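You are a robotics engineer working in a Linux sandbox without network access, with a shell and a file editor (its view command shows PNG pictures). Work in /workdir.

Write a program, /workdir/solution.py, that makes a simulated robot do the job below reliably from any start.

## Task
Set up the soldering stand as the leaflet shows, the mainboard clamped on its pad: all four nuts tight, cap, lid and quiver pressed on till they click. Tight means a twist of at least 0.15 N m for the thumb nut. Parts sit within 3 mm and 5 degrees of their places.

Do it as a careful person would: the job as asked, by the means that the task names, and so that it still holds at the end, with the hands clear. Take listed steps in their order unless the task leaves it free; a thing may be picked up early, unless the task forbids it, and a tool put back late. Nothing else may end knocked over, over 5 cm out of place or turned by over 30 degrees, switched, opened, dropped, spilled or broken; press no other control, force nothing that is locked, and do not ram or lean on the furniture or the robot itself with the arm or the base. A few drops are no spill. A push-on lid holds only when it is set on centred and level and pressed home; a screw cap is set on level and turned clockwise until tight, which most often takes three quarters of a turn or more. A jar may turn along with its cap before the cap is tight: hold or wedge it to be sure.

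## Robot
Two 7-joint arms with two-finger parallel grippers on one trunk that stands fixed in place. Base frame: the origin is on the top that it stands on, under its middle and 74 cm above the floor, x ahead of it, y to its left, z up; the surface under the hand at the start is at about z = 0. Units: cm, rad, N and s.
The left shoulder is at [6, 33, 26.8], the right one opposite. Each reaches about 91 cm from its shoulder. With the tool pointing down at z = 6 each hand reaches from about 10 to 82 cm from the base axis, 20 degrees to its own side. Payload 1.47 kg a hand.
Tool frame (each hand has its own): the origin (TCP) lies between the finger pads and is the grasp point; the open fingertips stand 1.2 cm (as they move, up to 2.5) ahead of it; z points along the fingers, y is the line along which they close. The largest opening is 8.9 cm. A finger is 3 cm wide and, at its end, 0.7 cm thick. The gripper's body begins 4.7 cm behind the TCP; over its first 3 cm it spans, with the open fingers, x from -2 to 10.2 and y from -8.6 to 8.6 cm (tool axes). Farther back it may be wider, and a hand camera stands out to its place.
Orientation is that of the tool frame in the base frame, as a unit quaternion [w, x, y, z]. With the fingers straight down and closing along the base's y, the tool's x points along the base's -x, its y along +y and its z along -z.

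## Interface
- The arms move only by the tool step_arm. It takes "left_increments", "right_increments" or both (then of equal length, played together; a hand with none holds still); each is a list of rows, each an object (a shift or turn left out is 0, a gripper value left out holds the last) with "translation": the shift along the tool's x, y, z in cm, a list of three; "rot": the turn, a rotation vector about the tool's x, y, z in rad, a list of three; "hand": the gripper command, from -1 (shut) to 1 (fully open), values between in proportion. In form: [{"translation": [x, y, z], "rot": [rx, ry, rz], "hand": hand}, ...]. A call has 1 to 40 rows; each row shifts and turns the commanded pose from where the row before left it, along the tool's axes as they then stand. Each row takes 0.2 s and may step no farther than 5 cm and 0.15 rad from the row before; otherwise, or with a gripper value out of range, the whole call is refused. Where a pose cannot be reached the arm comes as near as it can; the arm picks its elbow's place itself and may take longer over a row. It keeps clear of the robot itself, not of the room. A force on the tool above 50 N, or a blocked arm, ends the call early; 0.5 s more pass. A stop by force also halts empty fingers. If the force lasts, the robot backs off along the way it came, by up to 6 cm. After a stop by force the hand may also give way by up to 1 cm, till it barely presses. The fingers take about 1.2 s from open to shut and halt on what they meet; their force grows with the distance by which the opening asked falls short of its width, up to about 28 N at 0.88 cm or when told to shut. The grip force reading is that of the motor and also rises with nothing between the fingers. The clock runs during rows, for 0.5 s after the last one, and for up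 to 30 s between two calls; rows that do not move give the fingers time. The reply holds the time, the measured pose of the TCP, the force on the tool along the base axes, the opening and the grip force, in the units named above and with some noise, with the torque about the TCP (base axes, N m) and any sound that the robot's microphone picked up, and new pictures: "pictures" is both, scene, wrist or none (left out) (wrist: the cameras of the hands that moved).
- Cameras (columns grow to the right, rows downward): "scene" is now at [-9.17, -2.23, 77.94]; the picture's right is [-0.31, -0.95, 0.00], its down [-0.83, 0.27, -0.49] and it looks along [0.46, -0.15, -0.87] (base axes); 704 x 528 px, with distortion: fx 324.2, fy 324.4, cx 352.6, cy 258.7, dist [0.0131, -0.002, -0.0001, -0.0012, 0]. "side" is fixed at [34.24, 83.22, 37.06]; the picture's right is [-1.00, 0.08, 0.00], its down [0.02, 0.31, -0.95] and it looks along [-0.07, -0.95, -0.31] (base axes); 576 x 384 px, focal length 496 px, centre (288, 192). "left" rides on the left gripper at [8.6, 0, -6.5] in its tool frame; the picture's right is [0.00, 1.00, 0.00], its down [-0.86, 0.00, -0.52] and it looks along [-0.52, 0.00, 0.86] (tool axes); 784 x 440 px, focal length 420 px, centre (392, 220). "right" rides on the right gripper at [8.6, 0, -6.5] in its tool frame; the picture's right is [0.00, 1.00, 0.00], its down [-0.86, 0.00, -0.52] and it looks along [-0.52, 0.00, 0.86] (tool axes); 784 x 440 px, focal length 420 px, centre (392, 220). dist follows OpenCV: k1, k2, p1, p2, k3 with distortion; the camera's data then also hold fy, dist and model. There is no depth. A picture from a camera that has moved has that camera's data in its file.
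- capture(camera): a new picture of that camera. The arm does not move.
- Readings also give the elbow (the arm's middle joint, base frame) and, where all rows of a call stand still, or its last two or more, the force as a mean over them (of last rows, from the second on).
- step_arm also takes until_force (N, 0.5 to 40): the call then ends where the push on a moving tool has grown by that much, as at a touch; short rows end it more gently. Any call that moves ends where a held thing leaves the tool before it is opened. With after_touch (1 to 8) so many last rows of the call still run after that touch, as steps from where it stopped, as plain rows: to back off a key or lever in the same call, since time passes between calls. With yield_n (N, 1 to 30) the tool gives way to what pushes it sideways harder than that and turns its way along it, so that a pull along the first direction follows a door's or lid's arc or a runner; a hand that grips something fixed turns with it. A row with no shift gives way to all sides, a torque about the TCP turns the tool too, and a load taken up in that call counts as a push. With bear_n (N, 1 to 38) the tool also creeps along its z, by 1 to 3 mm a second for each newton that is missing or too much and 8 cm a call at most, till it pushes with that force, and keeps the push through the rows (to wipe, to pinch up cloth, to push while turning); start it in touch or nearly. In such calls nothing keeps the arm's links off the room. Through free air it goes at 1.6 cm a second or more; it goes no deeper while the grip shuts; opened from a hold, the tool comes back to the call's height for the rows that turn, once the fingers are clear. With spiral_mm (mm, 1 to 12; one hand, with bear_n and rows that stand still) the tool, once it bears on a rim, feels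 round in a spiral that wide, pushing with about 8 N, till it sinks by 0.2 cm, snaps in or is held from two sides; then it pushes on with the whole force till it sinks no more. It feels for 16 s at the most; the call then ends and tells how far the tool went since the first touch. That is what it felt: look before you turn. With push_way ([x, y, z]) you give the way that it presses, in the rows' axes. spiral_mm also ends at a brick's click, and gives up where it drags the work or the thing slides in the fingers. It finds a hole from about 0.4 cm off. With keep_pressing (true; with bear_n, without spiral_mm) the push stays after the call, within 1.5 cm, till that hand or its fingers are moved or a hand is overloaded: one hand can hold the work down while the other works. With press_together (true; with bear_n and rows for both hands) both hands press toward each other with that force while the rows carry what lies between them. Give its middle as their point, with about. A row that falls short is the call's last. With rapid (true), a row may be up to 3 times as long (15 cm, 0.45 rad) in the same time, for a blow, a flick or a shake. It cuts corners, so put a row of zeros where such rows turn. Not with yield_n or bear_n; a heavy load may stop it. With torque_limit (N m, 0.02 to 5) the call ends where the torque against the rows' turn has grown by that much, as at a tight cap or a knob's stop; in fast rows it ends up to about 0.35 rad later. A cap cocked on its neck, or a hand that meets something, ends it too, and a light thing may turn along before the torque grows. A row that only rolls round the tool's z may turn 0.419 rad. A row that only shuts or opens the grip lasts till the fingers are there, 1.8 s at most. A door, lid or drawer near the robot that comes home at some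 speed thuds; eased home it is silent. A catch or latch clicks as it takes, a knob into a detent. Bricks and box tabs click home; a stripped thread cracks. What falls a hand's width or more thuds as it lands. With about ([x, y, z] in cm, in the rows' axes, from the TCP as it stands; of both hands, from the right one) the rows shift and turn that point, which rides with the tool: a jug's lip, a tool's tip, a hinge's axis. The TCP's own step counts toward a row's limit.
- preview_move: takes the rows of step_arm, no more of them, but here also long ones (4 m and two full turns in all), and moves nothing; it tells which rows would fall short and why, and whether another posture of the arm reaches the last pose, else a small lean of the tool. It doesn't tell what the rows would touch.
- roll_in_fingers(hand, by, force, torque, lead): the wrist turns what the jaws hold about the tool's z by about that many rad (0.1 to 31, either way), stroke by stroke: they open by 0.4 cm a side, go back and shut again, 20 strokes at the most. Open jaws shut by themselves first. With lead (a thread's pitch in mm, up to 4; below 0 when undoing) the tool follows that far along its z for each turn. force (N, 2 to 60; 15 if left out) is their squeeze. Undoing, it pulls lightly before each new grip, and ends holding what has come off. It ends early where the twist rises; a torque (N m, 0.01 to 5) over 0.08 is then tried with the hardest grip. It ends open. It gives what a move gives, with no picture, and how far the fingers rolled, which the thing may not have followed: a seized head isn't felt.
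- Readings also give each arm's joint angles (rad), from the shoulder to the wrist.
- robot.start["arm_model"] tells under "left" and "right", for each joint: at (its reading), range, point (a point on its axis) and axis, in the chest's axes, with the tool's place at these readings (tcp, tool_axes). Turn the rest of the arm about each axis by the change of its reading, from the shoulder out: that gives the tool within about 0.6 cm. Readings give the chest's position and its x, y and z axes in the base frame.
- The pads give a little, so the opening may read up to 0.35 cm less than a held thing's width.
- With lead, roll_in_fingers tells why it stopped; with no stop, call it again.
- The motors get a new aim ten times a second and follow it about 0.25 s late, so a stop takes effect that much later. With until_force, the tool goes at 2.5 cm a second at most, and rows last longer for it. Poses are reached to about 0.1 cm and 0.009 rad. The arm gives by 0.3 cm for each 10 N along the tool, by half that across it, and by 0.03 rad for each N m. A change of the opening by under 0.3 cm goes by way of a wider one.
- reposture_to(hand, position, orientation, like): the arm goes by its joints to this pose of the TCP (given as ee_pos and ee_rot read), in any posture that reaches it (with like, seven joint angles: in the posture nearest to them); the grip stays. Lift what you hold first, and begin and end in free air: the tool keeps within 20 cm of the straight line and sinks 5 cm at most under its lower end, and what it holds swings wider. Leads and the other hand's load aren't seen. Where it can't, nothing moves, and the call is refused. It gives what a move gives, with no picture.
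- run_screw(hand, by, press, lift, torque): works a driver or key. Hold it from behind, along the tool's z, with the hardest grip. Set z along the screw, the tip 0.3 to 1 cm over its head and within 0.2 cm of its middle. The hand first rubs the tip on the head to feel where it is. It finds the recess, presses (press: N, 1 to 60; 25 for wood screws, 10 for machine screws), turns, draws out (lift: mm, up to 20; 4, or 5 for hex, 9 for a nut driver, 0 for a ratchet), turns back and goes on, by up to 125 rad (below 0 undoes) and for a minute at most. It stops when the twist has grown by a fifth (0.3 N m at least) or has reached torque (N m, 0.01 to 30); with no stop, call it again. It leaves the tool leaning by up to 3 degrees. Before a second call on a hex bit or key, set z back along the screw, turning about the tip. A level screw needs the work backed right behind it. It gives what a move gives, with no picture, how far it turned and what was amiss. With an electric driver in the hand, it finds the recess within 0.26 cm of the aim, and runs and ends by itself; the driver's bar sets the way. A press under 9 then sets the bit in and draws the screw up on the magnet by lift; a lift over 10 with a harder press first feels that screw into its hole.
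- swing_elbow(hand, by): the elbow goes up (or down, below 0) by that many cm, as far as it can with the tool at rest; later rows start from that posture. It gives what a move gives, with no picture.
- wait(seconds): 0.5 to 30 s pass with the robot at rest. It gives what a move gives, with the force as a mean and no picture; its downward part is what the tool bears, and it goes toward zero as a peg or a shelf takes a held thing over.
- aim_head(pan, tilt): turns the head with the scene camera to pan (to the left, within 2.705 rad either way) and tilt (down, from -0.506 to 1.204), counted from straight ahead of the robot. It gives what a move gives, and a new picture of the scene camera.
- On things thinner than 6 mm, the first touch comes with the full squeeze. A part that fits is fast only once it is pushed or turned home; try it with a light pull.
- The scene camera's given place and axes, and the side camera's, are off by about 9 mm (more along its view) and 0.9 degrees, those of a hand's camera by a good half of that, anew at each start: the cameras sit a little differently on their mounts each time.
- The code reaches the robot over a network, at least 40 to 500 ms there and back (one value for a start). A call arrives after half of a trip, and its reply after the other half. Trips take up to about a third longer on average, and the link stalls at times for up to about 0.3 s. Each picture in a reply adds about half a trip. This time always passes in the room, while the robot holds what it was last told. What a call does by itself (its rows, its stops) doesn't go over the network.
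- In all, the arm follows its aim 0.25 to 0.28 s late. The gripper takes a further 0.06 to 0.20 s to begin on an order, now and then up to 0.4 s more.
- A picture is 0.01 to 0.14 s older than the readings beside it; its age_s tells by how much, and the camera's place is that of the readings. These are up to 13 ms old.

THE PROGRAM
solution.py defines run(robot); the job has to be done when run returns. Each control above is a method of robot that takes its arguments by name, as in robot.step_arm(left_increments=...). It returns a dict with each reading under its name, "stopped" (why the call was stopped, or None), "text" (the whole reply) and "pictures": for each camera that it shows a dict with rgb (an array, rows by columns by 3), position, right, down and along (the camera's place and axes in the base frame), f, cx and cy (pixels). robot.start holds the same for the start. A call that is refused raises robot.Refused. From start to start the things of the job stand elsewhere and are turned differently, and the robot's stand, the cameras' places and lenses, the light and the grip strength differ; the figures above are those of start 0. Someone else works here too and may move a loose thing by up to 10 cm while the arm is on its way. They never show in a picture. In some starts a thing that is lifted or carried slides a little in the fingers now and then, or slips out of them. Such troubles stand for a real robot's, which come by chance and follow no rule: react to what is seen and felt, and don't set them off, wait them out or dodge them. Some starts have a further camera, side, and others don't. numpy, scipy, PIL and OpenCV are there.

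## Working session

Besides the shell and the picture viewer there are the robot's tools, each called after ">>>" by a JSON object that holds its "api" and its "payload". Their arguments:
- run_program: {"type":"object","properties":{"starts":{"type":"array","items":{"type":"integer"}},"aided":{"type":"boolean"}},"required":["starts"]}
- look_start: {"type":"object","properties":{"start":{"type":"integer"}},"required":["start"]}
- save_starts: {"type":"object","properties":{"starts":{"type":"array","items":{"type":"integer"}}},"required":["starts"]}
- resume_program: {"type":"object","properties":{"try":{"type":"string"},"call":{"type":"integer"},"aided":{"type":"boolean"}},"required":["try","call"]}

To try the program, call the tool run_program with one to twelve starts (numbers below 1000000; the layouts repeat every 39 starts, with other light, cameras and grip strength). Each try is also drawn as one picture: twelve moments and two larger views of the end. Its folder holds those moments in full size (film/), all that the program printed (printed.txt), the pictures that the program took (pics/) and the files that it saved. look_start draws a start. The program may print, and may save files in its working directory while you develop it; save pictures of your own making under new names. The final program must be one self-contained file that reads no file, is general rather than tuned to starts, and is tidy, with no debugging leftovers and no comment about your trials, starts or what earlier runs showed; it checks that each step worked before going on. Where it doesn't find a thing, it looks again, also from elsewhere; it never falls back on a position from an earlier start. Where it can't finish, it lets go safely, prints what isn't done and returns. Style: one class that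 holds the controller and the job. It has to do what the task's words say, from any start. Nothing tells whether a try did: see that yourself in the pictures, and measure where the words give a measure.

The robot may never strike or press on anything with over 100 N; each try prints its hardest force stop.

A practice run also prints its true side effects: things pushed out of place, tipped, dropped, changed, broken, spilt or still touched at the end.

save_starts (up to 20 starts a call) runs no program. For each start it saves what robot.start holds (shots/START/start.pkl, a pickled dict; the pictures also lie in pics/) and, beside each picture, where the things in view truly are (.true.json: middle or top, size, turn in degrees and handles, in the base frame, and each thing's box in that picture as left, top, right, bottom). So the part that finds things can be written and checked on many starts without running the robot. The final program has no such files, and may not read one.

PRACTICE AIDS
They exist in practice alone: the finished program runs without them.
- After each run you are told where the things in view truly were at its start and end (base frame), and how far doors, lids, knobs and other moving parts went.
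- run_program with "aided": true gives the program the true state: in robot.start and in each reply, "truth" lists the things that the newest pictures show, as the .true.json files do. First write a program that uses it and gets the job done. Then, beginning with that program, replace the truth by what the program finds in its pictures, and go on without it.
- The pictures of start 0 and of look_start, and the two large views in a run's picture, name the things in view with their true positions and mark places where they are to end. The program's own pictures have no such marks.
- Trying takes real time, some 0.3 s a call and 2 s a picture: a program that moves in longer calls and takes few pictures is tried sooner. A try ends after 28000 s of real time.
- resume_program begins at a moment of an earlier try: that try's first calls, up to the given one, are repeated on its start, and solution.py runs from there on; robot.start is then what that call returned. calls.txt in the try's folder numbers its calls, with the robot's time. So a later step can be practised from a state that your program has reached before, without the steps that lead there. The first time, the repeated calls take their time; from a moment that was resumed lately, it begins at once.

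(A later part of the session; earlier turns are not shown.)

>>> {"api": "run_program", "payload": {"starts": [160,161,162,165,166,167,168,172,173,175]}}

```text
start 160: the program ran to its end; ended at 446 s after 171 calls; force stops 0; side effects: none; picture: runs/023_start160/film.png
truly, at the start (base frame, cm): soldering stand base middle [29.8, -27.3, 2.4], turned -95.0 degrees; small heat pad middle [44.3, 12.3, 0.9], turned -140.0 degrees; customer mainboard middle [22.6, -4.3, 1.5], turned -90.0 degrees; black spacer middle [17.8, -16.7, 0.5], turned 138.0 degrees; black spacer middle [43.8, -16.8, 0.5], turned -123.0 degrees; black spacer middle [42.9, -24.3, 0.5], turned -137.0 degrees; black spacer middle [44.7, -41.0, 0.5], turned -15.0 degrees; clamp bar middle [39.2, 0.5, 1.6], turned 0.0 degrees; clamp bar middle [43.8, 0.5, 1.6], turned 0.0 degrees; large solder reel middle [18.9, -50.2, 1.9], turned 165.0 degrees; sealed rosin tin middle [30.8, -49.7, 1.4], turned -171.0 degrees; brass wool pot middle [55.5, -56.0, 1.4], turned 22.0 degrees; tip wiper middle [31.0, -70.2, 0.7], turned -41.0 degrees; cordless iron middle [31.7, -62.3, 2.1], turned -90.0 degrees; thumb nut middle [31.8, 1.0, 1.2], turned -23.0 degrees; thumb nut middle [38.6, -8.1, 1.2], turned -7.0 degrees
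truly, at the end (base frame, cm): soldering stand base middle [29.8, -27.3, 2.4], turned -95.0 degrees; small heat pad middle [44.3, 12.3, 0.9], turned -140.0 degrees; customer mainboard middle [22.6, -4.3, 1.5], turned -90.0 degrees; black spacer middle [17.8, -16.7, 0.5], turned 138.0 degrees; black spacer middle [43.8, -16.8, 0.5], turned -123.0 degrees; black spacer middle [42.9, -24.3, 0.5], turned -137.0 degrees; black spacer middle [44.7, -41.0, 0.5], turned -15.0 degrees; clamp bar middle [39.2, 0.5, 1.6], turned 0.0 degrees; clamp bar middle [43.8, 0.5, 1.6], turned 0.0 degrees; large solder reel middle [18.9, -50.2, 1.9], turned 165.0 degrees; sealed rosin tin middle [30.8, -49.7, 1.4], turned -171.0 degrees; tip wiper middle [31.0, -70.2, 0.7], turned -41.0 degrees; cordless iron middle [22.3, -38.1, 4.3], turned -107.0 degrees; thumb nut middle [31.8, 1.0, 1.2], turned -23.0 degrees; thumb nut middle [38.6, -8.1, 1.2], turned -7.0 degrees; thumb nut middle [25.0, 14.5, 0.7], turned -19.0 degrees

start 161: the program ran to its end; ended at 255 s after 113 calls; force stops 0; side effects: none; picture: runs/023_start161/film.png
truly, at the start (base frame, cm): soldering stand base middle [32.4, -1.7, 2.4], turned -88.0 degrees; small heat pad middle [57.0, 29.6, 0.5], turned 108.0 degrees; customer mainboard middle [27.6, 20.7, 1.5], turned -90.0 degrees; black spacer middle [21.4, -1.2, 0.5], turned 32.0 degrees; black spacer middle [43.2, 4.5, 0.5], turned 107.0 degrees; black spacer middle [52.8, 39.4, 0.5], turned -96.0 degrees; black spacer middle [43.1, -6.4, 0.5], turned -100.0 degrees; clamp bar middle [44.2, 25.5, 1.6], turned 0.0 degrees; clamp bar middle [48.8, 25.5, 1.6], turned 0.0 degrees; large solder reel middle [28.1, -21.3, 1.9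], turned -68.0 degrees; sealed rosin tin middle [29.5, -30.8, 1.4], turned 5.0 degrees; brass wool pot middle [12.7, 0.3, 1.4], turned 69.0 degrees; tip wiper middle [45.5, -15.3, 0.7], turned 105.0 degrees; cordless iron middle [36.7, -37.3, 2.1], turned -90.0 degrees; thumb nut middle [40.3, 38.4, 0.7], turned 9.0 degrees; thumb nut middle [26.5, 40.9, 0.7], turned 170.0 degrees
truly, at the end (base frame, cm): soldering stand base middle [32.4, -1.7, 2.4], turned -88.0 degrees; small heat pad middle [57.0, 29.6, 0.5], turned 108.0 degrees; customer mainboard middle [27.6, 20.7, 1.5], turned -90.0 degrees; black spacer middle [21.4, -1.2, 0.5], turned 32.0 degrees; black spacer middle [43.2, 4.5, 0.5], turned 107.0 degrees; black spacer middle [52.8, 39.4, 0.5], turned -96.0 degrees; black spacer middle [43.1, -6.4, 0.5], turned -100.0 degrees; clamp bar middle [44.2, 25.5, 1.6], turned 0.0 degrees; clamp bar middle [48.8, 25.5, 1.6], turned 0.0 degrees; large solder reel middle [28.1, -21.3, 1.9], turned -68.0 degrees; sealed rosin tin middle [29.5, -30.8, 1.4], turned 5.0 degrees; brass wool pot middle [12.7, 0.3, 1.4], turned 69.0 degrees; tip wiper middle [45.5, -15.3, 0.7], turned 105.0 degrees; cordless iron middle [32.3, -13.9, 10.7], turned -89.0 degrees; thumb nut middle [40.3, 38.4, 0.7], turned 9.0 degrees; thumb nut middle [26.5, 40.9, 0.7], turned 170.0 degrees

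start 162: the program ran to its end; ended at 377 s after 168 calls; force stops 0; side effects: none; picture: runs/023_start162/film.png
truly, at the start (base frame, cm): soldering stand base middle [33.3, -22.0, 2.4], turned -90.0 degrees; small heat pad middle [24.3, 15.7, 1.0], turned -1.0 degrees; customer mainboard middle [27.1, 1.2, 1.5], turned -91.0 degrees; black spacer middle [47.3, -17.6, 0.5], turned -32.0 degrees; black spacer middle [40.8, 4.9, 1.0], turned 81.0 degrees; black spacer middle [23.6, 9.7, 1.0], turned -174.0 degrees; black spacer middle [26.0, 6.7, 1.0], turned -20.0 degrees; clamp bar middle [43.8, 5.7, 1.6], turned -1.0 degrees; clamp bar middle [48.4, 5.6, 1.6], turned -1.0 degrees; large solder reel middle [29.2, -45.2, 1.9], turned -134.0 degrees; sealed rosin tin middle [34.8, -71.3, 0.9], turned -99.0 degrees; brass wool pot middle [15.7, -25.5, 1.4], turned 160.0 degrees; tip wiper middle [15.6, -49.4, 1.0], turned 79.0 degrees; cordless iron middle [30.7, -58.8, 2.1], turned -90.0 degrees; thumb nut middle [49.8, -10.5, 0.7], turned -75.0 degrees; thumb nut middle [56.3, 9.0, 0.7], turned 87.0 degrees
truly, at the end (base frame, cm): soldering stand base middle [33.3, -22.0, 2.4], turned -90.0 degrees; small heat pad middle [24.3, 15.7, 1.0], turned -1.0 degrees; customer mainboard middle [27.1, 1.2, 1.5], turned -91.0 degrees; black spacer middle [47.3, -17.6, 0.5], turned -32.0 degrees; black spacer middle [40.8, 4.9, 1.0], turned 81.0 degrees; black spacer middle [23.6, 9.7, 1.0], turned -174.0 degrees; black spacer middle [26.0, 6.7, 1.0], turned -20.0 degrees; clamp bar middle [43.8, 5.7, 1.6], turned -1.0 degrees; clamp bar middle [48.4, 5.6, 1.6], turned -1.0 degrees; large solder reel middle [29.2, -45.2, 1.9], turned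 -134.0 degrees; sealed rosin tin middle [34.8, -71.3, 0.9], turned -99.0 degrees; brass wool pot middle [15.7, -25.5, 1.4], turned 160.0 degrees; tip wiper middle [15.6, -49.4, 1.0], turned 79.0 degrees; cordless iron middle [32.7, -34.2, 10.7], turned -130.0 degrees; thumb nut middle [49.8, -10.5, 0.7], turned -75.0 degrees; thumb nut middle [56.3, 9.0, 0.7], turned 87.0 degrees

start 165: the program ran to its end; ended at 427 s after 167 calls; force stops 0; side effects: none; picture: runs/023_start165/film.png
truly, at the start (base frame, cm): soldering stand base middle [28.3, -7.0, 2.4], turned -90.0 degrees; small heat pad middle [26.1, 29.7, 1.0], turned -112.0 degrees; customer mainboard middle [22.6, 15.7, 1.5], turned -90.0 degrees; black spacer middle [37.8, 33.8, 0.5], turned 119.0 degrees; black spacer middle [41.1, 3.4, 0.5], turned -101.0 degrees; black spacer middle [45.2, 2.8, 0.5], turned 142.0 degrees; black spacer middle [12.4, 20.6, 0.5], turned 76.0 degrees; clamp bar middle [39.2, 20.5, 1.6], turned 0.0 degrees; clamp bar middle [43.8, 20.5, 1.6], turned 0.0 degrees; large solder reel middle [41.3, -18.8, 1.4], turned 5.0 degrees; sealed rosin tin middle [52.3, -34.8, 0.9], turned -158.0 degrees; brass wool pot middle [10.6, -0.5, 1.4], turned -158.0 degrees; tip wiper middle [33.9, -31.7, 1.2], turned 161.0 degrees; cordless iron middle [31.7, -42.3, 2.1], turned -90.0 degrees; thumb nut middle [35.4, 23.9, 1.2], turned 83.0 degrees; thumb nut middle [51.9, 25.0, 0.7], turned 137.0 degrees
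truly, at the end (base frame, cm): soldering stand base middle [28.3, -7.0, 2.4], turned -90.0 degrees; small heat pad middle [26.1, 29.7, 1.0], turned -112.0 degrees; customer mainboard middle [22.6, 15.7, 1.5], turned -90.0 degrees; black spacer middle [37.8, 33.8, 0.5], turned 119.0 degrees; black spacer middle [41.1, 3.4, 0.5], turned -101.0 degrees; black spacer middle [45.2, 2.8, 0.5], turned 142.0 degrees; black spacer middle [12.4, 20.6, 0.5], turned 76.0 degrees; clamp bar middle [39.2, 20.5, 1.6], turned 0.0 degrees; clamp bar middle [43.8, 20.5, 1.6], turned 0.0 degrees; large solder reel middle [41.3, -18.8, 1.4], turned 5.0 degrees; sealed rosin tin middle [52.3, -34.8, 0.9], turned -158.0 degrees; brass wool pot middle [10.6, -0.5, 1.4], turned -158.0 degrees; tip wiper middle [33.9, -31.7, 1.2], turned 161.0 degrees; cordless iron middle [27.7, -19.2, 10.7], turned -74.0 degrees; thumb nut middle [35.4, 23.9, 1.2], turned 83.0 degrees; thumb nut middle [51.9, 25.0, 0.7], turned 137.0 degrees

start 166: the program ran to its end; ended at 308 s after 116 calls; force stops 0; side effects: none; picture: runs/023_start166/film.png
truly, at the start (base frame, cm): soldering stand base middle [33.3, 8.0, 2.4], turned -90.0 degrees; small heat pad middle [14.9, 47.6, 0.9], turned -83.0 degrees; customer mainboard middle [23.2, 33.0, 1.5], turned -72.0 degrees; black spacer middle [37.8, 51.1, 1.0], turned -11.0 degrees; black spacer middle [44.7, 11.9, 0.5], turned 5.0 degrees; black spacer middle [20.0, 13.0, 0.5], turned 89.0 degrees; black spacer middle [55.3, 37.1, 0.5], turned -120.0 degrees; clamp bar middle [37.6, 42.7, 1.6], turned 18.0 degrees; clamp bar middle [42.0, 44.1, 1.6], turned 18.0 degrees; large solder reel middle [17.2, -6.4, 1.4],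 turned -92.0 degrees; sealed rosin tin middle [37.4, -10.7, 1.4], turned -80.0 degrees; brass wool pot middle [45.0, 4.1, 1.4], turned 103.0 degrees; tip wiper middle [40.5, -35.1, 0.7], turned 171.0 degrees; cordless iron middle [36.7, -27.3, 2.1], turned -90.0 degrees; thumb nut middle [13.5, 8.2, 0.7], turned -47.0 degrees; thumb nut middle [45.0, 22.5, 0.7], turned 111.0 degrees
truly, at the end (base frame, cm): soldering stand base middle [33.3, 8.0, 2.4], turned -90.0 degrees; small heat pad middle [14.9, 47.6, 0.9], turned -83.0 degrees; customer mainboard middle [23.2, 33.0, 1.5], turned -72.0 degrees; black spacer middle [37.8, 51.1, 1.0], turned -11.0 degrees; black spacer middle [44.7, 11.9, 0.5], turned 5.0 degrees; black spacer middle [20.0, 13.0, 0.5], turned 89.0 degrees; black spacer middle [55.3, 37.1, 0.5], turned -120.0 degrees; clamp bar middle [37.6, 42.7, 1.6], turned 18.0 degrees; clamp bar middle [42.0, 44.1, 1.6], turned 18.0 degrees; large solder reel middle [17.2, -6.4, 1.4], turned -92.0 degrees; sealed rosin tin middle [37.4, -10.7, 1.4], turned -80.0 degrees; brass wool pot middle [45.0, 4.1, 1.4], turned 103.0 degrees; tip wiper middle [40.5, -35.1, 0.7], turned 171.0 degrees; cordless iron middle [32.7, -4.2, 10.7], turned -97.0 degrees; thumb nut middle [13.5, 8.2, 0.7], turned -47.0 degrees; thumb nut middle [45.0, 22.5, 0.7], turned 111.0 degrees

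start 167: the program ran to its end; ended at 424 s after 196 calls; force stops 0; side effects: none; picture: runs/023_start167/film.png
truly, at the start (base frame, cm): soldering stand base middle [32.3, 8.3, 2.4], turned -90.0 degrees; small heat pad middle [21.6, 47.0, 0.8], turned -13.0 degrees; customer mainboard middle [27.6, 30.7, 1.5], turned -90.0 degrees; black spacer middle [16.8, 21.5, 0.5], turned 164.0 degrees; black spacer middle [22.2, 23.2, 0.5], turned -62.0 degrees; black spacer middle [29.7, 36.6, 1.0], turned -73.0 degrees; black spacer middle [52.4, 47.9, 0.5], turned 131.0 degrees; clamp bar middle [44.2, 35.5, 1.6], turned 0.0 degrees; clamp bar middle [48.8, 35.5, 1.6], turned 0.0 degrees; large solder reel middle [40.6, -14.0, 1.9], turned 73.0 degrees; sealed rosin tin middle [48.9, -2.4, 0.9], turned 176.0 degrees; brass wool pot middle [57.0, -19.7, 1.4], turned -68.0 degrees; tip wiper middle [37.2, -36.7, 0.7], turned 176.0 degrees; cordless iron middle [36.7, -27.3, 2.1], turned -90.0 degrees; thumb nut middle [37.9, 26.7, 1.2], turned 133.0 degrees; thumb nut middle [34.4, 32.4, 1.2], turned -169.0 degrees
truly, at the end (base frame, cm): soldering stand base middle [32.3, 8.3, 2.4], turned -90.0 degrees; small heat pad middle [21.6, 47.0, 0.8], turned -13.0 degrees; customer mainboard middle [27.6, 30.7, 1.5], turned -90.0 degrees; black spacer middle [16.8, 21.5, 0.5], turned 164.0 degrees; black spacer middle [22.2, 23.2, 0.5], turned -62.0 degrees; black spacer middle [29.7, 36.6, 1.0], turned -73.0 degrees; black spacer middle [52.4, 47.9, 0.5], turned 131.0 degrees; clamp bar middle [44.2, 35.5, 1.6], turned 0.0 degrees; clamp bar middle [48.8, 35.5, 1.6], turned 0.0 degrees; large solder reel middle [40.6, -14.0, 1.9],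 turned 73.0 degrees; sealed rosin tin middle [48.9, -2.4, 0.9], turned 176.0 degrees; brass wool pot middle [57.0, -19.7, 1.4], turned -68.0 degrees; tip wiper middle [37.2, -36.7, 0.7], turned 176.0 degrees; cordless iron middle [25.2, -3.6, 1.7], turned -86.0 degrees; thumb nut middle [37.9, 26.7, 1.2], turned 133.0 degrees; thumb nut middle [34.4, 32.4, 1.2], turned -169.0 degrees

start 168: the program ran to its end; ended at 260 s after 115 calls; force stops 0; side effects: none; picture: runs/023_start168/film.png
truly, at the start (base frame, cm): soldering stand base middle [33.7, -27.7, 2.4], turned -90.0 degrees; small heat pad middle [55.2, 6.6, 0.8], turned -55.0 degrees; customer mainboard middle [27.7, -5.2, 1.5], turned -88.0 degrees; black spacer middle [25.2, 15.1, 0.5], turned 53.0 degrees; black spacer middle [19.8, -25.1, 0.5], turned -105.0 degrees; black spacer middle [46.9, 7.3, 1.0], turned 99.0 degrees; black spacer middle [33.0, 14.3, 0.5], turned -23.0 degrees; clamp bar middle [44.1, 0.2, 1.6], turned 2.0 degrees; clamp bar middle [48.7, 0.4, 1.6], turned 2.0 degrees; large solder reel middle [48.5, -39.9, 1.4], turned -171.0 degrees; sealed rosin tin middle [57.8, -55.6, 0.9], turned -166.0 degrees; brass wool pot middle [40.5, -51.4, 1.9], turned -147.0 degrees; tip wiper middle [18.5, -33.2, 0.7], turned 172.0 degrees; cordless iron middle [36.7, -62.3, 2.1], turned -90.0 degrees; thumb nut middle [54.7, 17.1, 0.7], turned 11.0 degrees; thumb nut middle [37.6, 15.0, 0.7], turned 55.0 degrees
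truly, at the end (base frame, cm): soldering stand base middle [33.7, -27.7, 2.4], turned -90.0 degrees; small heat pad middle [55.2, 6.6, 0.8], turned -55.0 degrees; customer mainboard middle [27.7, -5.2, 1.5], turned -88.0 degrees; black spacer middle [25.2, 15.1, 0.5], turned 53.0 degrees; black spacer middle [19.8, -25.1, 0.5], turned -105.0 degrees; black spacer middle [46.9, 7.3, 1.0], turned 99.0 degrees; black spacer middle [33.0, 14.3, 0.5], turned -23.0 degrees; clamp bar middle [44.1, 0.2, 1.6], turned 2.0 degrees; clamp bar middle [48.7, 0.4, 1.6], turned 2.0 degrees; large solder reel middle [48.5, -39.9, 1.4], turned -171.0 degrees; sealed rosin tin middle [57.8, -55.6, 0.9], turned -166.0 degrees; brass wool pot middle [40.5, -51.4, 1.9], turned -147.0 degrees; tip wiper middle [18.5, -33.2, 0.7], turned 172.0 degrees; cordless iron middle [33.1, -40.0, 10.7], turned -98.0 degrees; thumb nut middle [54.7, 17.1, 0.7], turned 11.0 degrees; thumb nut middle [37.6, 15.0, 0.7], turned 55.0 degrees

start 172: the program ran to its end; ended at 424 s after 194 calls; force stops 0; side effects: none; picture: runs/023_start172/film.png
truly, at the start (base frame, cm): soldering stand base middle [35.8, -1.6, 2.4], turned -92.0 degrees; small heat pad middle [22.0, 34.1, 0.9], turned 107.0 degrees; customer mainboard middle [27.6, 20.7, 1.5], turned -90.0 degrees; black spacer middle [43.4, 43.8, 0.5], turned 87.0 degrees; black spacer middle [39.5, 43.7, 0.5], turned 137.0 degrees; black spacer middle [45.7, 39.8, 0.5], turned -18.0 degrees; black spacer middle [16.6, 13.2, 0.5], turned 66.0 degrees; clamp bar middle [44.2, 25.5, 1.6], turned 0.0 degrees; clamp bar middle [48.8, 25.5, 1.6], turned 0.0 degrees; large solder reel middle [48.5, 0.6, 1.4],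 turned 167.0 degrees; sealed rosin tin middle [52.8, -33.4, 1.1], turned -174.0 degrees; brass wool pot middle [21.9, -26.2, 1.7], turned -94.0 degrees; tip wiper middle [35.3, -49.7, 0.7], turned -65.0 degrees; cordless iron middle [36.7, -37.3, 2.1], turned -90.0 degrees; thumb nut middle [32.6, 16.2, 1.2], turned 159.0 degrees; thumb nut middle [49.0, 6.9, 0.7], turned 22.0 degrees
truly, at the end (base frame, cm): soldering stand base middle [35.8, -1.6, 2.4], turned -92.0 degrees; small heat pad middle [22.0, 34.1, 0.9], turned 107.0 degrees; customer mainboard middle [27.6, 20.7, 1.5], turned -90.0 degrees; black spacer middle [43.4, 43.8, 0.5], turned 87.0 degrees; black spacer middle [39.5, 43.7, 0.5], turned 137.0 degrees; black spacer middle [45.7, 39.8, 0.5], turned -18.0 degrees; black spacer middle [16.6, 13.2, 0.5], turned 66.0 degrees; clamp bar middle [44.2, 25.5, 1.6], turned 0.0 degrees; clamp bar middle [48.8, 25.5, 1.6], turned 0.0 degrees; large solder reel middle [48.5, 0.6, 1.4], turned 167.0 degrees; sealed rosin tin middle [52.8, -33.4, 1.1], turned -174.0 degrees; brass wool pot middle [21.9, -26.2, 1.7], turned -94.0 degrees; tip wiper middle [35.3, -49.7, 0.7], turned -65.0 degrees; cordless iron middle [28.3, -13.7, 4.2], turned -87.0 degrees; thumb nut middle [32.6, 16.2, 1.2], turned 159.0 degrees; thumb nut middle [49.0, 6.9, 0.7], turned 22.0 degrees

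start 173: the program ran to its end; ended at 416 s after 160 calls; force stops 0; side effects: none; picture: runs/023_start173/film.png
truly, at the start (base frame, cm): soldering stand base middle [33.3, -2.0, 2.4], turned -90.0 degrees; small heat pad middle [17.6, 34.5, 1.0], turned -103.0 degrees; customer mainboard middle [19.3, 22.1, 1.5], turned -82.0 degrees; black spacer middle [48.1, 4.1, 0.5], turned 115.0 degrees; black spacer middle [21.7, -8.3, 0.5], turned -163.0 degrees; black spacer middle [47.0, 14.0, 0.5], turned -157.0 degrees; black spacer middle [19.5, 10.0, 0.5], turned -74.0 degrees; clamp bar middle [35.1, 29.2, 1.6], turned 8.0 degrees; clamp bar middle [39.6, 29.9, 1.6], turned 8.0 degrees; large solder reel middle [39.3, -21.7, 1.9], turned 37.0 degrees; sealed rosin tin middle [26.1, -31.1, 1.4], turned 75.0 degrees; brass wool pot middle [23.6, -23.8, 1.9], turned 46.0 degrees; tip wiper middle [31.8, -20.8, 1.2], turned -122.0 degrees; cordless iron middle [36.7, -37.3, 2.1], turned -90.0 degrees; thumb nut middle [29.9, 29.6, 1.2], turned 178.0 degrees; thumb nut middle [44.5, -1.4, 0.7], turned 151.0 degrees
truly, at the end (base frame, cm): soldering stand base middle [33.3, -2.0, 2.4], turned -90.0 degrees; small heat pad middle [17.6, 34.5, 1.0], turned -103.0 degrees; customer mainboard middle [19.3, 22.1, 1.5], turned -82.0 degrees; black spacer middle [48.1, 4.1, 0.5], turned 115.0 degrees; black spacer middle [21.7, -8.3, 0.5], turned -163.0 degrees; black spacer middle [47.0, 14.0, 0.5], turned -157.0 degrees; black spacer middle [19.5, 10.0, 0.5], turned -74.0 degrees; clamp bar middle [35.1, 29.2, 1.6], turned 8.0 degrees; clamp bar middle [39.6, 29.9, 1.6], turned 8.0 degrees; large solder reel middle [39.3, -21.7,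 1.9], turned 37.0 degrees; sealed rosin tin middle [26.1, -31.1, 1.4], turned 75.0 degrees; brass wool pot middle [23.6, -23.8, 1.9], turned 46.0 degrees; tip wiper middle [31.8, -20.8, 1.2], turned -122.0 degrees; cordless iron middle [32.7, -14.2, 10.7], turned -98.0 degrees; thumb nut middle [29.9, 29.6, 1.2], turned 178.0 degrees; thumb nut middle [44.5, -1.4, 0.7], turned 151.0 degrees

start 175: the program ran to its end; ended at 438 s after 177 calls; force stops 0; side effects: none; picture: runs/023_start175/film.png
truly, at the start (base frame, cm): soldering stand base middle [31.9, -12.3, 2.4], turned -85.0 degrees; small heat pad middle [27.5, 19.7, 1.0], turned -90.0 degrees; customer mainboard middle [27.6, 10.7, 1.5], turned -90.0 degrees; black spacer middle [44.1, -12.6, 0.5], turned 111.0 degrees; black spacer middle [14.5, 7.0, 0.5], turned -16.0 degrees; black spacer middle [13.5, 27.0, 0.5], turned 33.0 degrees; black spacer middle [44.0, -20.6, 0.5], turned -63.0 degrees; clamp bar middle [44.2, 15.5, 1.6], turned 0.0 degrees; clamp bar middle [48.8, 15.5, 1.6], turned 0.0 degrees; large solder reel middle [36.5, -55.4, 1.4], turned 52.0 degrees; sealed rosin tin middle [34.2, -39.8, 1.4], turned 106.0 degrees; brass wool pot middle [14.2, -23.1, 1.4], turned 22.0 degrees; tip wiper middle [20.5, -55.6, 0.7], turned -99.0 degrees; cordless iron middle [36.7, -47.3, 2.1], turned -90.0 degrees; thumb nut middle [56.8, 20.9, 0.7], turned 175.0 degrees; thumb nut middle [46.1, -6.2, 0.7], turned -39.0 degrees
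truly, at the end (base frame, cm): soldering stand base middle [31.9, -12.3, 2.4], turned -85.0 degrees; small heat pad middle [27.5, 19.7, 1.0], turned -90.0 degrees; customer mainboard middle [27.6, 10.7, 1.5], turned -90.0 degrees; black spacer middle [44.1, -12.6, 0.5], turned 111.0 degrees; black spacer middle [14.5, 7.0, 0.5], turned -16.0 degrees; black spacer middle [13.5, 27.0, 0.5], turned 33.0 degrees; black spacer middle [44.0, -20.6, 0.5], turned -63.0 degrees; clamp bar middle [44.2, 15.5, 1.6], turned 0.0 degrees; clamp bar middle [48.8, 15.5, 1.6], turned 0.0 degrees; large solder reel middle [36.5, -55.4, 1.4], turned 52.0 degrees; sealed rosin tin middle [34.2, -39.8, 1.4], turned 106.0 degrees; brass wool pot middle [14.2, -23.1, 1.4], turned 22.0 degrees; tip wiper middle [20.5, -55.6, 0.7], turned -99.0 degrees; cordless iron middle [32.5, -24.5, 10.7], turned -120.0 degrees; thumb nut middle [56.8, 20.9, 0.7], turned 175.0 degrees; thumb nut middle [46.1, -6.2, 0.7], turned -39.0 degrees
```

```bash
cd /workdir; cat > tools/sh.sh <<'EOF'
#!/bin/bash
# sh.sh RUN starts... : compact story of the iron
r=$1; shift
for n in "$@"; do echo -n "== $n: "; sed -n '/===== 19/,$p' /workdir/runs/${r}_start$n/printed.txt | grep "INJECT\|sheathe\|slid\|FELL\|examine iron\|=====\|RESULT\|plan \|pull\|FAILED" | grep -v ODD | sed 's/^[0-9.]* #[0-9]* *//;s/sheathe \([0-9.]\{3\}\)[0-9]* /h\1 /;s/\[[^]]*\] //;s/ None//;s/stopped in row.*(/stop/;s/plan \([a-z]*\) \([a-z]\)[a-z]* \([a-z]*\).*lean \([0-9]*\).*/PLAN \1 \2 \3 \4/;s/ *$//' | tr '\n' '|' | cut -c1-${W:-640}; echo; done
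EOF
chmod +x tools/sh.sh; tools/sh.sh 023 160 161 162 165 166 167 168 172 173 175
```

```text
== 160: ===== 19 iron|PLAN iron r direct 50|INJECT 1|h5.8 0.0 28.1|h4.3 0.0 5.8 stopri|slid 4.5 0.0|h5.8 0.45 6.8|h4.3 0.45 6.2|slid 4.5 0.0|h3.0 0.225 5.6|h1.7 0.225 6.7|h0.3 0.225 6.4|examine iron 2.5 0.2|PLAN iron r detour 100|PLAN iron r detour 110|RESULT TIME CAP at 19 iron|

== 161: ===== 19 iron|PLAN iron r direct 75|INJECT 0|h5.8 0.0 27.7|h4.3 0.0 5.5|slid 4.2 0.1|h3.0 0.0 6.2|h1.7 0.0 6.1|h0.3 0.0 6.1|examine iron 0.6 0.62|===== inspect|examine iron 0.6 0.64|RESULT undone []|

== 162: ===== 19 iron|PLAN iron r direct 50|INJECT 1|h5.8 0.0 21.3|h4.3 0.0 3.3 stopri|slid 4.6 0.0|h5.8 0.45 3.1|h4.3 0.45 3.1|slid 4.6 0.0|h3.0 0.225 2.5|h1.7 0.225 2.9|h0.3 0.225 3.0|examine iron 2.6 0.32|PLAN iron r detour 90|PLAN iron r direct 60|h5.8 0.0 22.0|h4.3 0.0 2.8|slid 5.0 0.0|h3.0 0.0 2.5|h1.7 0.0 2.4|h0.3 0.0 4.4|examine iron 0.8 0.77|===== inspect|examine iron 0.3 0.68|RESULT undone []|

== 165: ===== 19 iron|PLAN iron r direct 75|INJECT 3|h5.8 0.0 28.0|h4.3 0.0 4.6|slid 4.9 -1.4|h3.0 0.0 4.1|h1.7 0.0 4.3|h0.3 0.0 4.5 pop|h6.3 0.0 3.0|FAILED 19 iron popped|===== 18 quiver|PLAN quiver r direct 0|===== 19 iron|PLAN iron r direct 75|h5.8 0.0 27.9|h4.3 0.0 5.6|slid 3.5 0.0|h3.0 0.0 6.2|h1.7 0.0 5.2|h0.3 0.0 5.7|examine iron 0.7 0.73|===== inspect|examine iron 0.5 0.72|RESULT undone []|

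== 166: ===== 19 iron|PLAN iron l direct 75|INJECT 0|h5.8 0.0 27.7|h4.3 0.0 6.2|slid 4.0 0.0|h3.0 0.0 5.7|h1.7 0.0 6.1|h0.3 0.0 6.5|examine iron 0.8 0.85|===== inspect|examine iron 0.7 0.68|RESULT undone []|

== 167: ===== 19 iron|PLAN iron l direct 75|INJECT 1|h5.8 0.0 25.1|h4.3 0.0 3.1 stople|slid 6.4 0.0|h5.8 0.45 2.7|h4.3 0.45 3.5|slid 6.4 0.1|h3.0 0.225 3.3|h1.7 0.225 2.5|h0.3 0.225 3.3 stople|examine iron 2.0 0.26|PLAN iron l direct 75|h5.8 0.0 24.9|PLAN iron l direct 75|h5.8 0.0 24.8|FAILED 19 iron popped|===== 18 quiver|PLAN quiver l direct 0|pulled True|===== 19 iron|RESULT TIME CAP at 19 iron|

== 168: ===== 19 iron|PLAN iron r direct 75|INJECT 2|h5.8 0.0 28.6|h4.3 0.0 6.4 stopri|slid 3.5 0.0|h5.8 0.45 6.4|h4.3 0.45 6.3|slid 3.5 0.0|h3.0 0.225 6.0|h1.7 0.225 6.4|h0.3 0.225 5.8|examine iron 0.4 0.8|===== inspect|examine iron 0.9 0.78|RESULT undone []|

== 172: ===== 19 iron|PLAN iron r direct 75|INJECT 1|h5.8 0.0 28.1|h4.3 0.0 3.7 stopri|slid 6.4 0.0|h5.8 0.45 3.2|h4.3 0.45 3.6|slid 6.4 0.0|h3.0 0.225 3.8|h1.7 0.225 3.4|h0.3 0.225 3.6 stopri|examine iron 0.7 0.15|PLAN iron l direct 75|h5.8 0.0 28.1|PLAN iron l direct 75|h5.8 0.0 28.0|RESULT TIME CAP at 19 iron|

== 173: ===== 19 iron|PLAN iron r direct 75|INJECT 3|h5.8 0.0 23.0|h4.3 0.0 5.2|slid 4.7 -0.4|h3.0 0.0 5.0 pop|h6.3 0.0 5.3|FAILED 19 iron popped|===== 18 quiver|PLAN quiver r direct 0|===== 19 iron|PLAN iron r direct 75|h5.8 0.0 23.1|h4.3 0.0 4.8|slid 3.8 0.0|h3.0 0.0 4.6|h1.7 0.0 4.6|h0.3 0.0 4.6|examine iron 0.7 0.79|===== inspect|examine iron 0.7 0.68|RESULT undone []|

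== 175: ===== 19 iron|PLAN iron r direct 75|INJECT 1|h5.8 0.0 28.2|h4.3 0.0 3.4 stopri|slid 5.1 -0.1|h5.8 0.45 3.4|h4.3 0.45 4.0|slid 5.0 0.0|h3.0 0.225 4.3|h1.7 0.225 3.7|h0.3 0.225 3.6|examine iron 3.9 0.19|PLAN iron r direct 75|h5.8 0.0 27.7|h4.3 0.0 3.9|slid 3.5 0.0|h3.0 0.0 4.0|h1.7 0.0 3.2|h0.3 0.0 3.0|examine iron 0.9 0.66|===== inspect|examine iron 0.3 0.73|RESULT undone []|
```

```bash
cd /workdir; wc -l src/*; cat mk.sh; cat ex8.py; cat ex7.py; grep -n "def " src/60_handle.py
```

```text
   128 src/00_head.py
   312 src/10_parts.py
   479 src/20_motion.py
   373 src/30_vision.py
   239 src/40_survey.py
   161 src/50_plan.py
   458 src/60_handle.py
    55 src/90_dev.py
  2205 total
#!/bin/bash
# mk.sh tail [state.pkl] [python line] : dev build, maybe with an embedded state
cd /workdir; cat src/90_dev.py $1 > /tmp/tail.py
if [ -n "$2" ]; then python3 -c "
import sys,zlib,base64,pickle
b=open('$2','rb').read();print('STATE=',base64.b64encode(zlib.compress(b)),file=open('/tmp/tail.py','a'));print('resume at call',pickle.loads(b)['call'])"; fi
echo "$3" >> /tmp/tail.py; ./build.sh /tmp/tail.py; python3 -c "import solution"
_fill=SolderingStand.fill;_empty=SolderingStand.empty_seats;_prep=SolderingStand.prepare;_insp=SolderingStand.inspect
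def _index(seat): return [x is seat for x in SEATS].index(True)
def _fill2(s,seat):
    k=_index(seat);G=globals()
    if k not in s.dumped: _dump(s,f'state{k}.pkl');s.dumped.add(k)
    s.tag=f'{k} {seat.kind.name}';s.note('=====',s.tag)
    s.cap=min(s.end,s.now['t']+(800 if seat.fix=='screw' else G.get('SCAP',450)))
    ok=_fill(s,seat)
    if not ok: s.note('FAILED',s.tag,'popped'*bool(s.popped))
    s.cap=s.now['t']+400
    return ok
def _prep2(s):
    G=globals();s.dumped=set();s.cap=s.now['t']+400
    if 'STATE' in G: _restore(s,_pickle.loads(_zlib.decompress(_b64.b64decode(STATE))));ok=True
    else: ok=_prep(s)
    s.end=s.now['t']+G.get('TCAP',2700)
    return ok
def _insp2(s):
    _dump(s,'state20.pkl');s.tag='inspect';s.note('===== inspect');_insp(s)
SolderingStand.fill=_fill2;SolderingStand.prepare=_prep2;SolderingStand.inspect=_insp2
SolderingStand.empty_seats=lambda s:[x for x in _empty(s) if globals().get('FIRST',0)<=_index(x)<=globals().get('LAST',99) and _index(x) not in globals().get('SKIP',())]
def run(robot):
    s=SolderingStand(robot)
    try: s.work();s.note('RESULT undone',[x.kind.name for x in s.empty_seats()])
    except TimeoutError: s.note('RESULT TIME CAP at',getattr(s,'tag',''))
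    finally: print(' '*3000)

_sh=SolderingStand.sheathe
def _sh2(self,plan):
    if not hasattr(self,'injected'):
        k=int(abs(self.robot.start['left_ee_pos'][0])*100)%4;self.injected=k
        y=plan.hold[:3,1];side=unit(np.cross(UP,y))
        plan.hold=shifted(plan.hold,[0*y,.7*side,-.7*side,.42*y][k]);self.note('INJECT',k)
    return _sh(self,plan)
SolderingStand.sheathe=_sh2
4:    def follow(self, thing, view):
17:    def follow_hold(self, thing, plan, view, fresh=False):
24:        def search(weights, nudges, enough):
43:    def lower(self, arm, pose, force=3.0, stride=0.12, **options):
48:    def push(self, arm, shift, force, stride=0.12):
53:    def unload(self, arm):
56:    def let_go(self, arm, width, way=UP):
61:    def hover_over(self, thing, plan):
68:    def seize(self, thing, plan):
85:    def lift(self, plan):
94:    def close_on(self, thing, plan):
110:    def set_down(self, thing, plan, put):
117:    def leave(self, thing, plan):
122:    def free_hand(self, thing, plan):
137:    def line_up(self, thing, plan):
161:    def insert(self, plan):
166:        def short():
185:    def handle_front(self, plan):
192:    def ease_grip(self, arm):
197:    def sheathe(self, plan):
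205:        def go(height, aside, **options):
236:    def press_home(self, thing, plan):
253:    def roll(self, thing, plan, by, **options):
273:    def screw_down(self, thing, plan):
287:    def sits(self, thing, seat, view):
302:    def examine(self, thing, views):
319:    def bring_in(self, thing, plan):
334:    def finish(self, thing, plan):
344:    def off_seat(self, thing, seat):
353:    def prepare(self):
373:    def fill(self, seat):
392:    def set_out(self, thing, seat, entered):
405:    def attempt(self, thing, seat):
429:    def inspect(self):
439:    def empty_seats(self):
442:    def assemble(self):
450:    def work(self):
```

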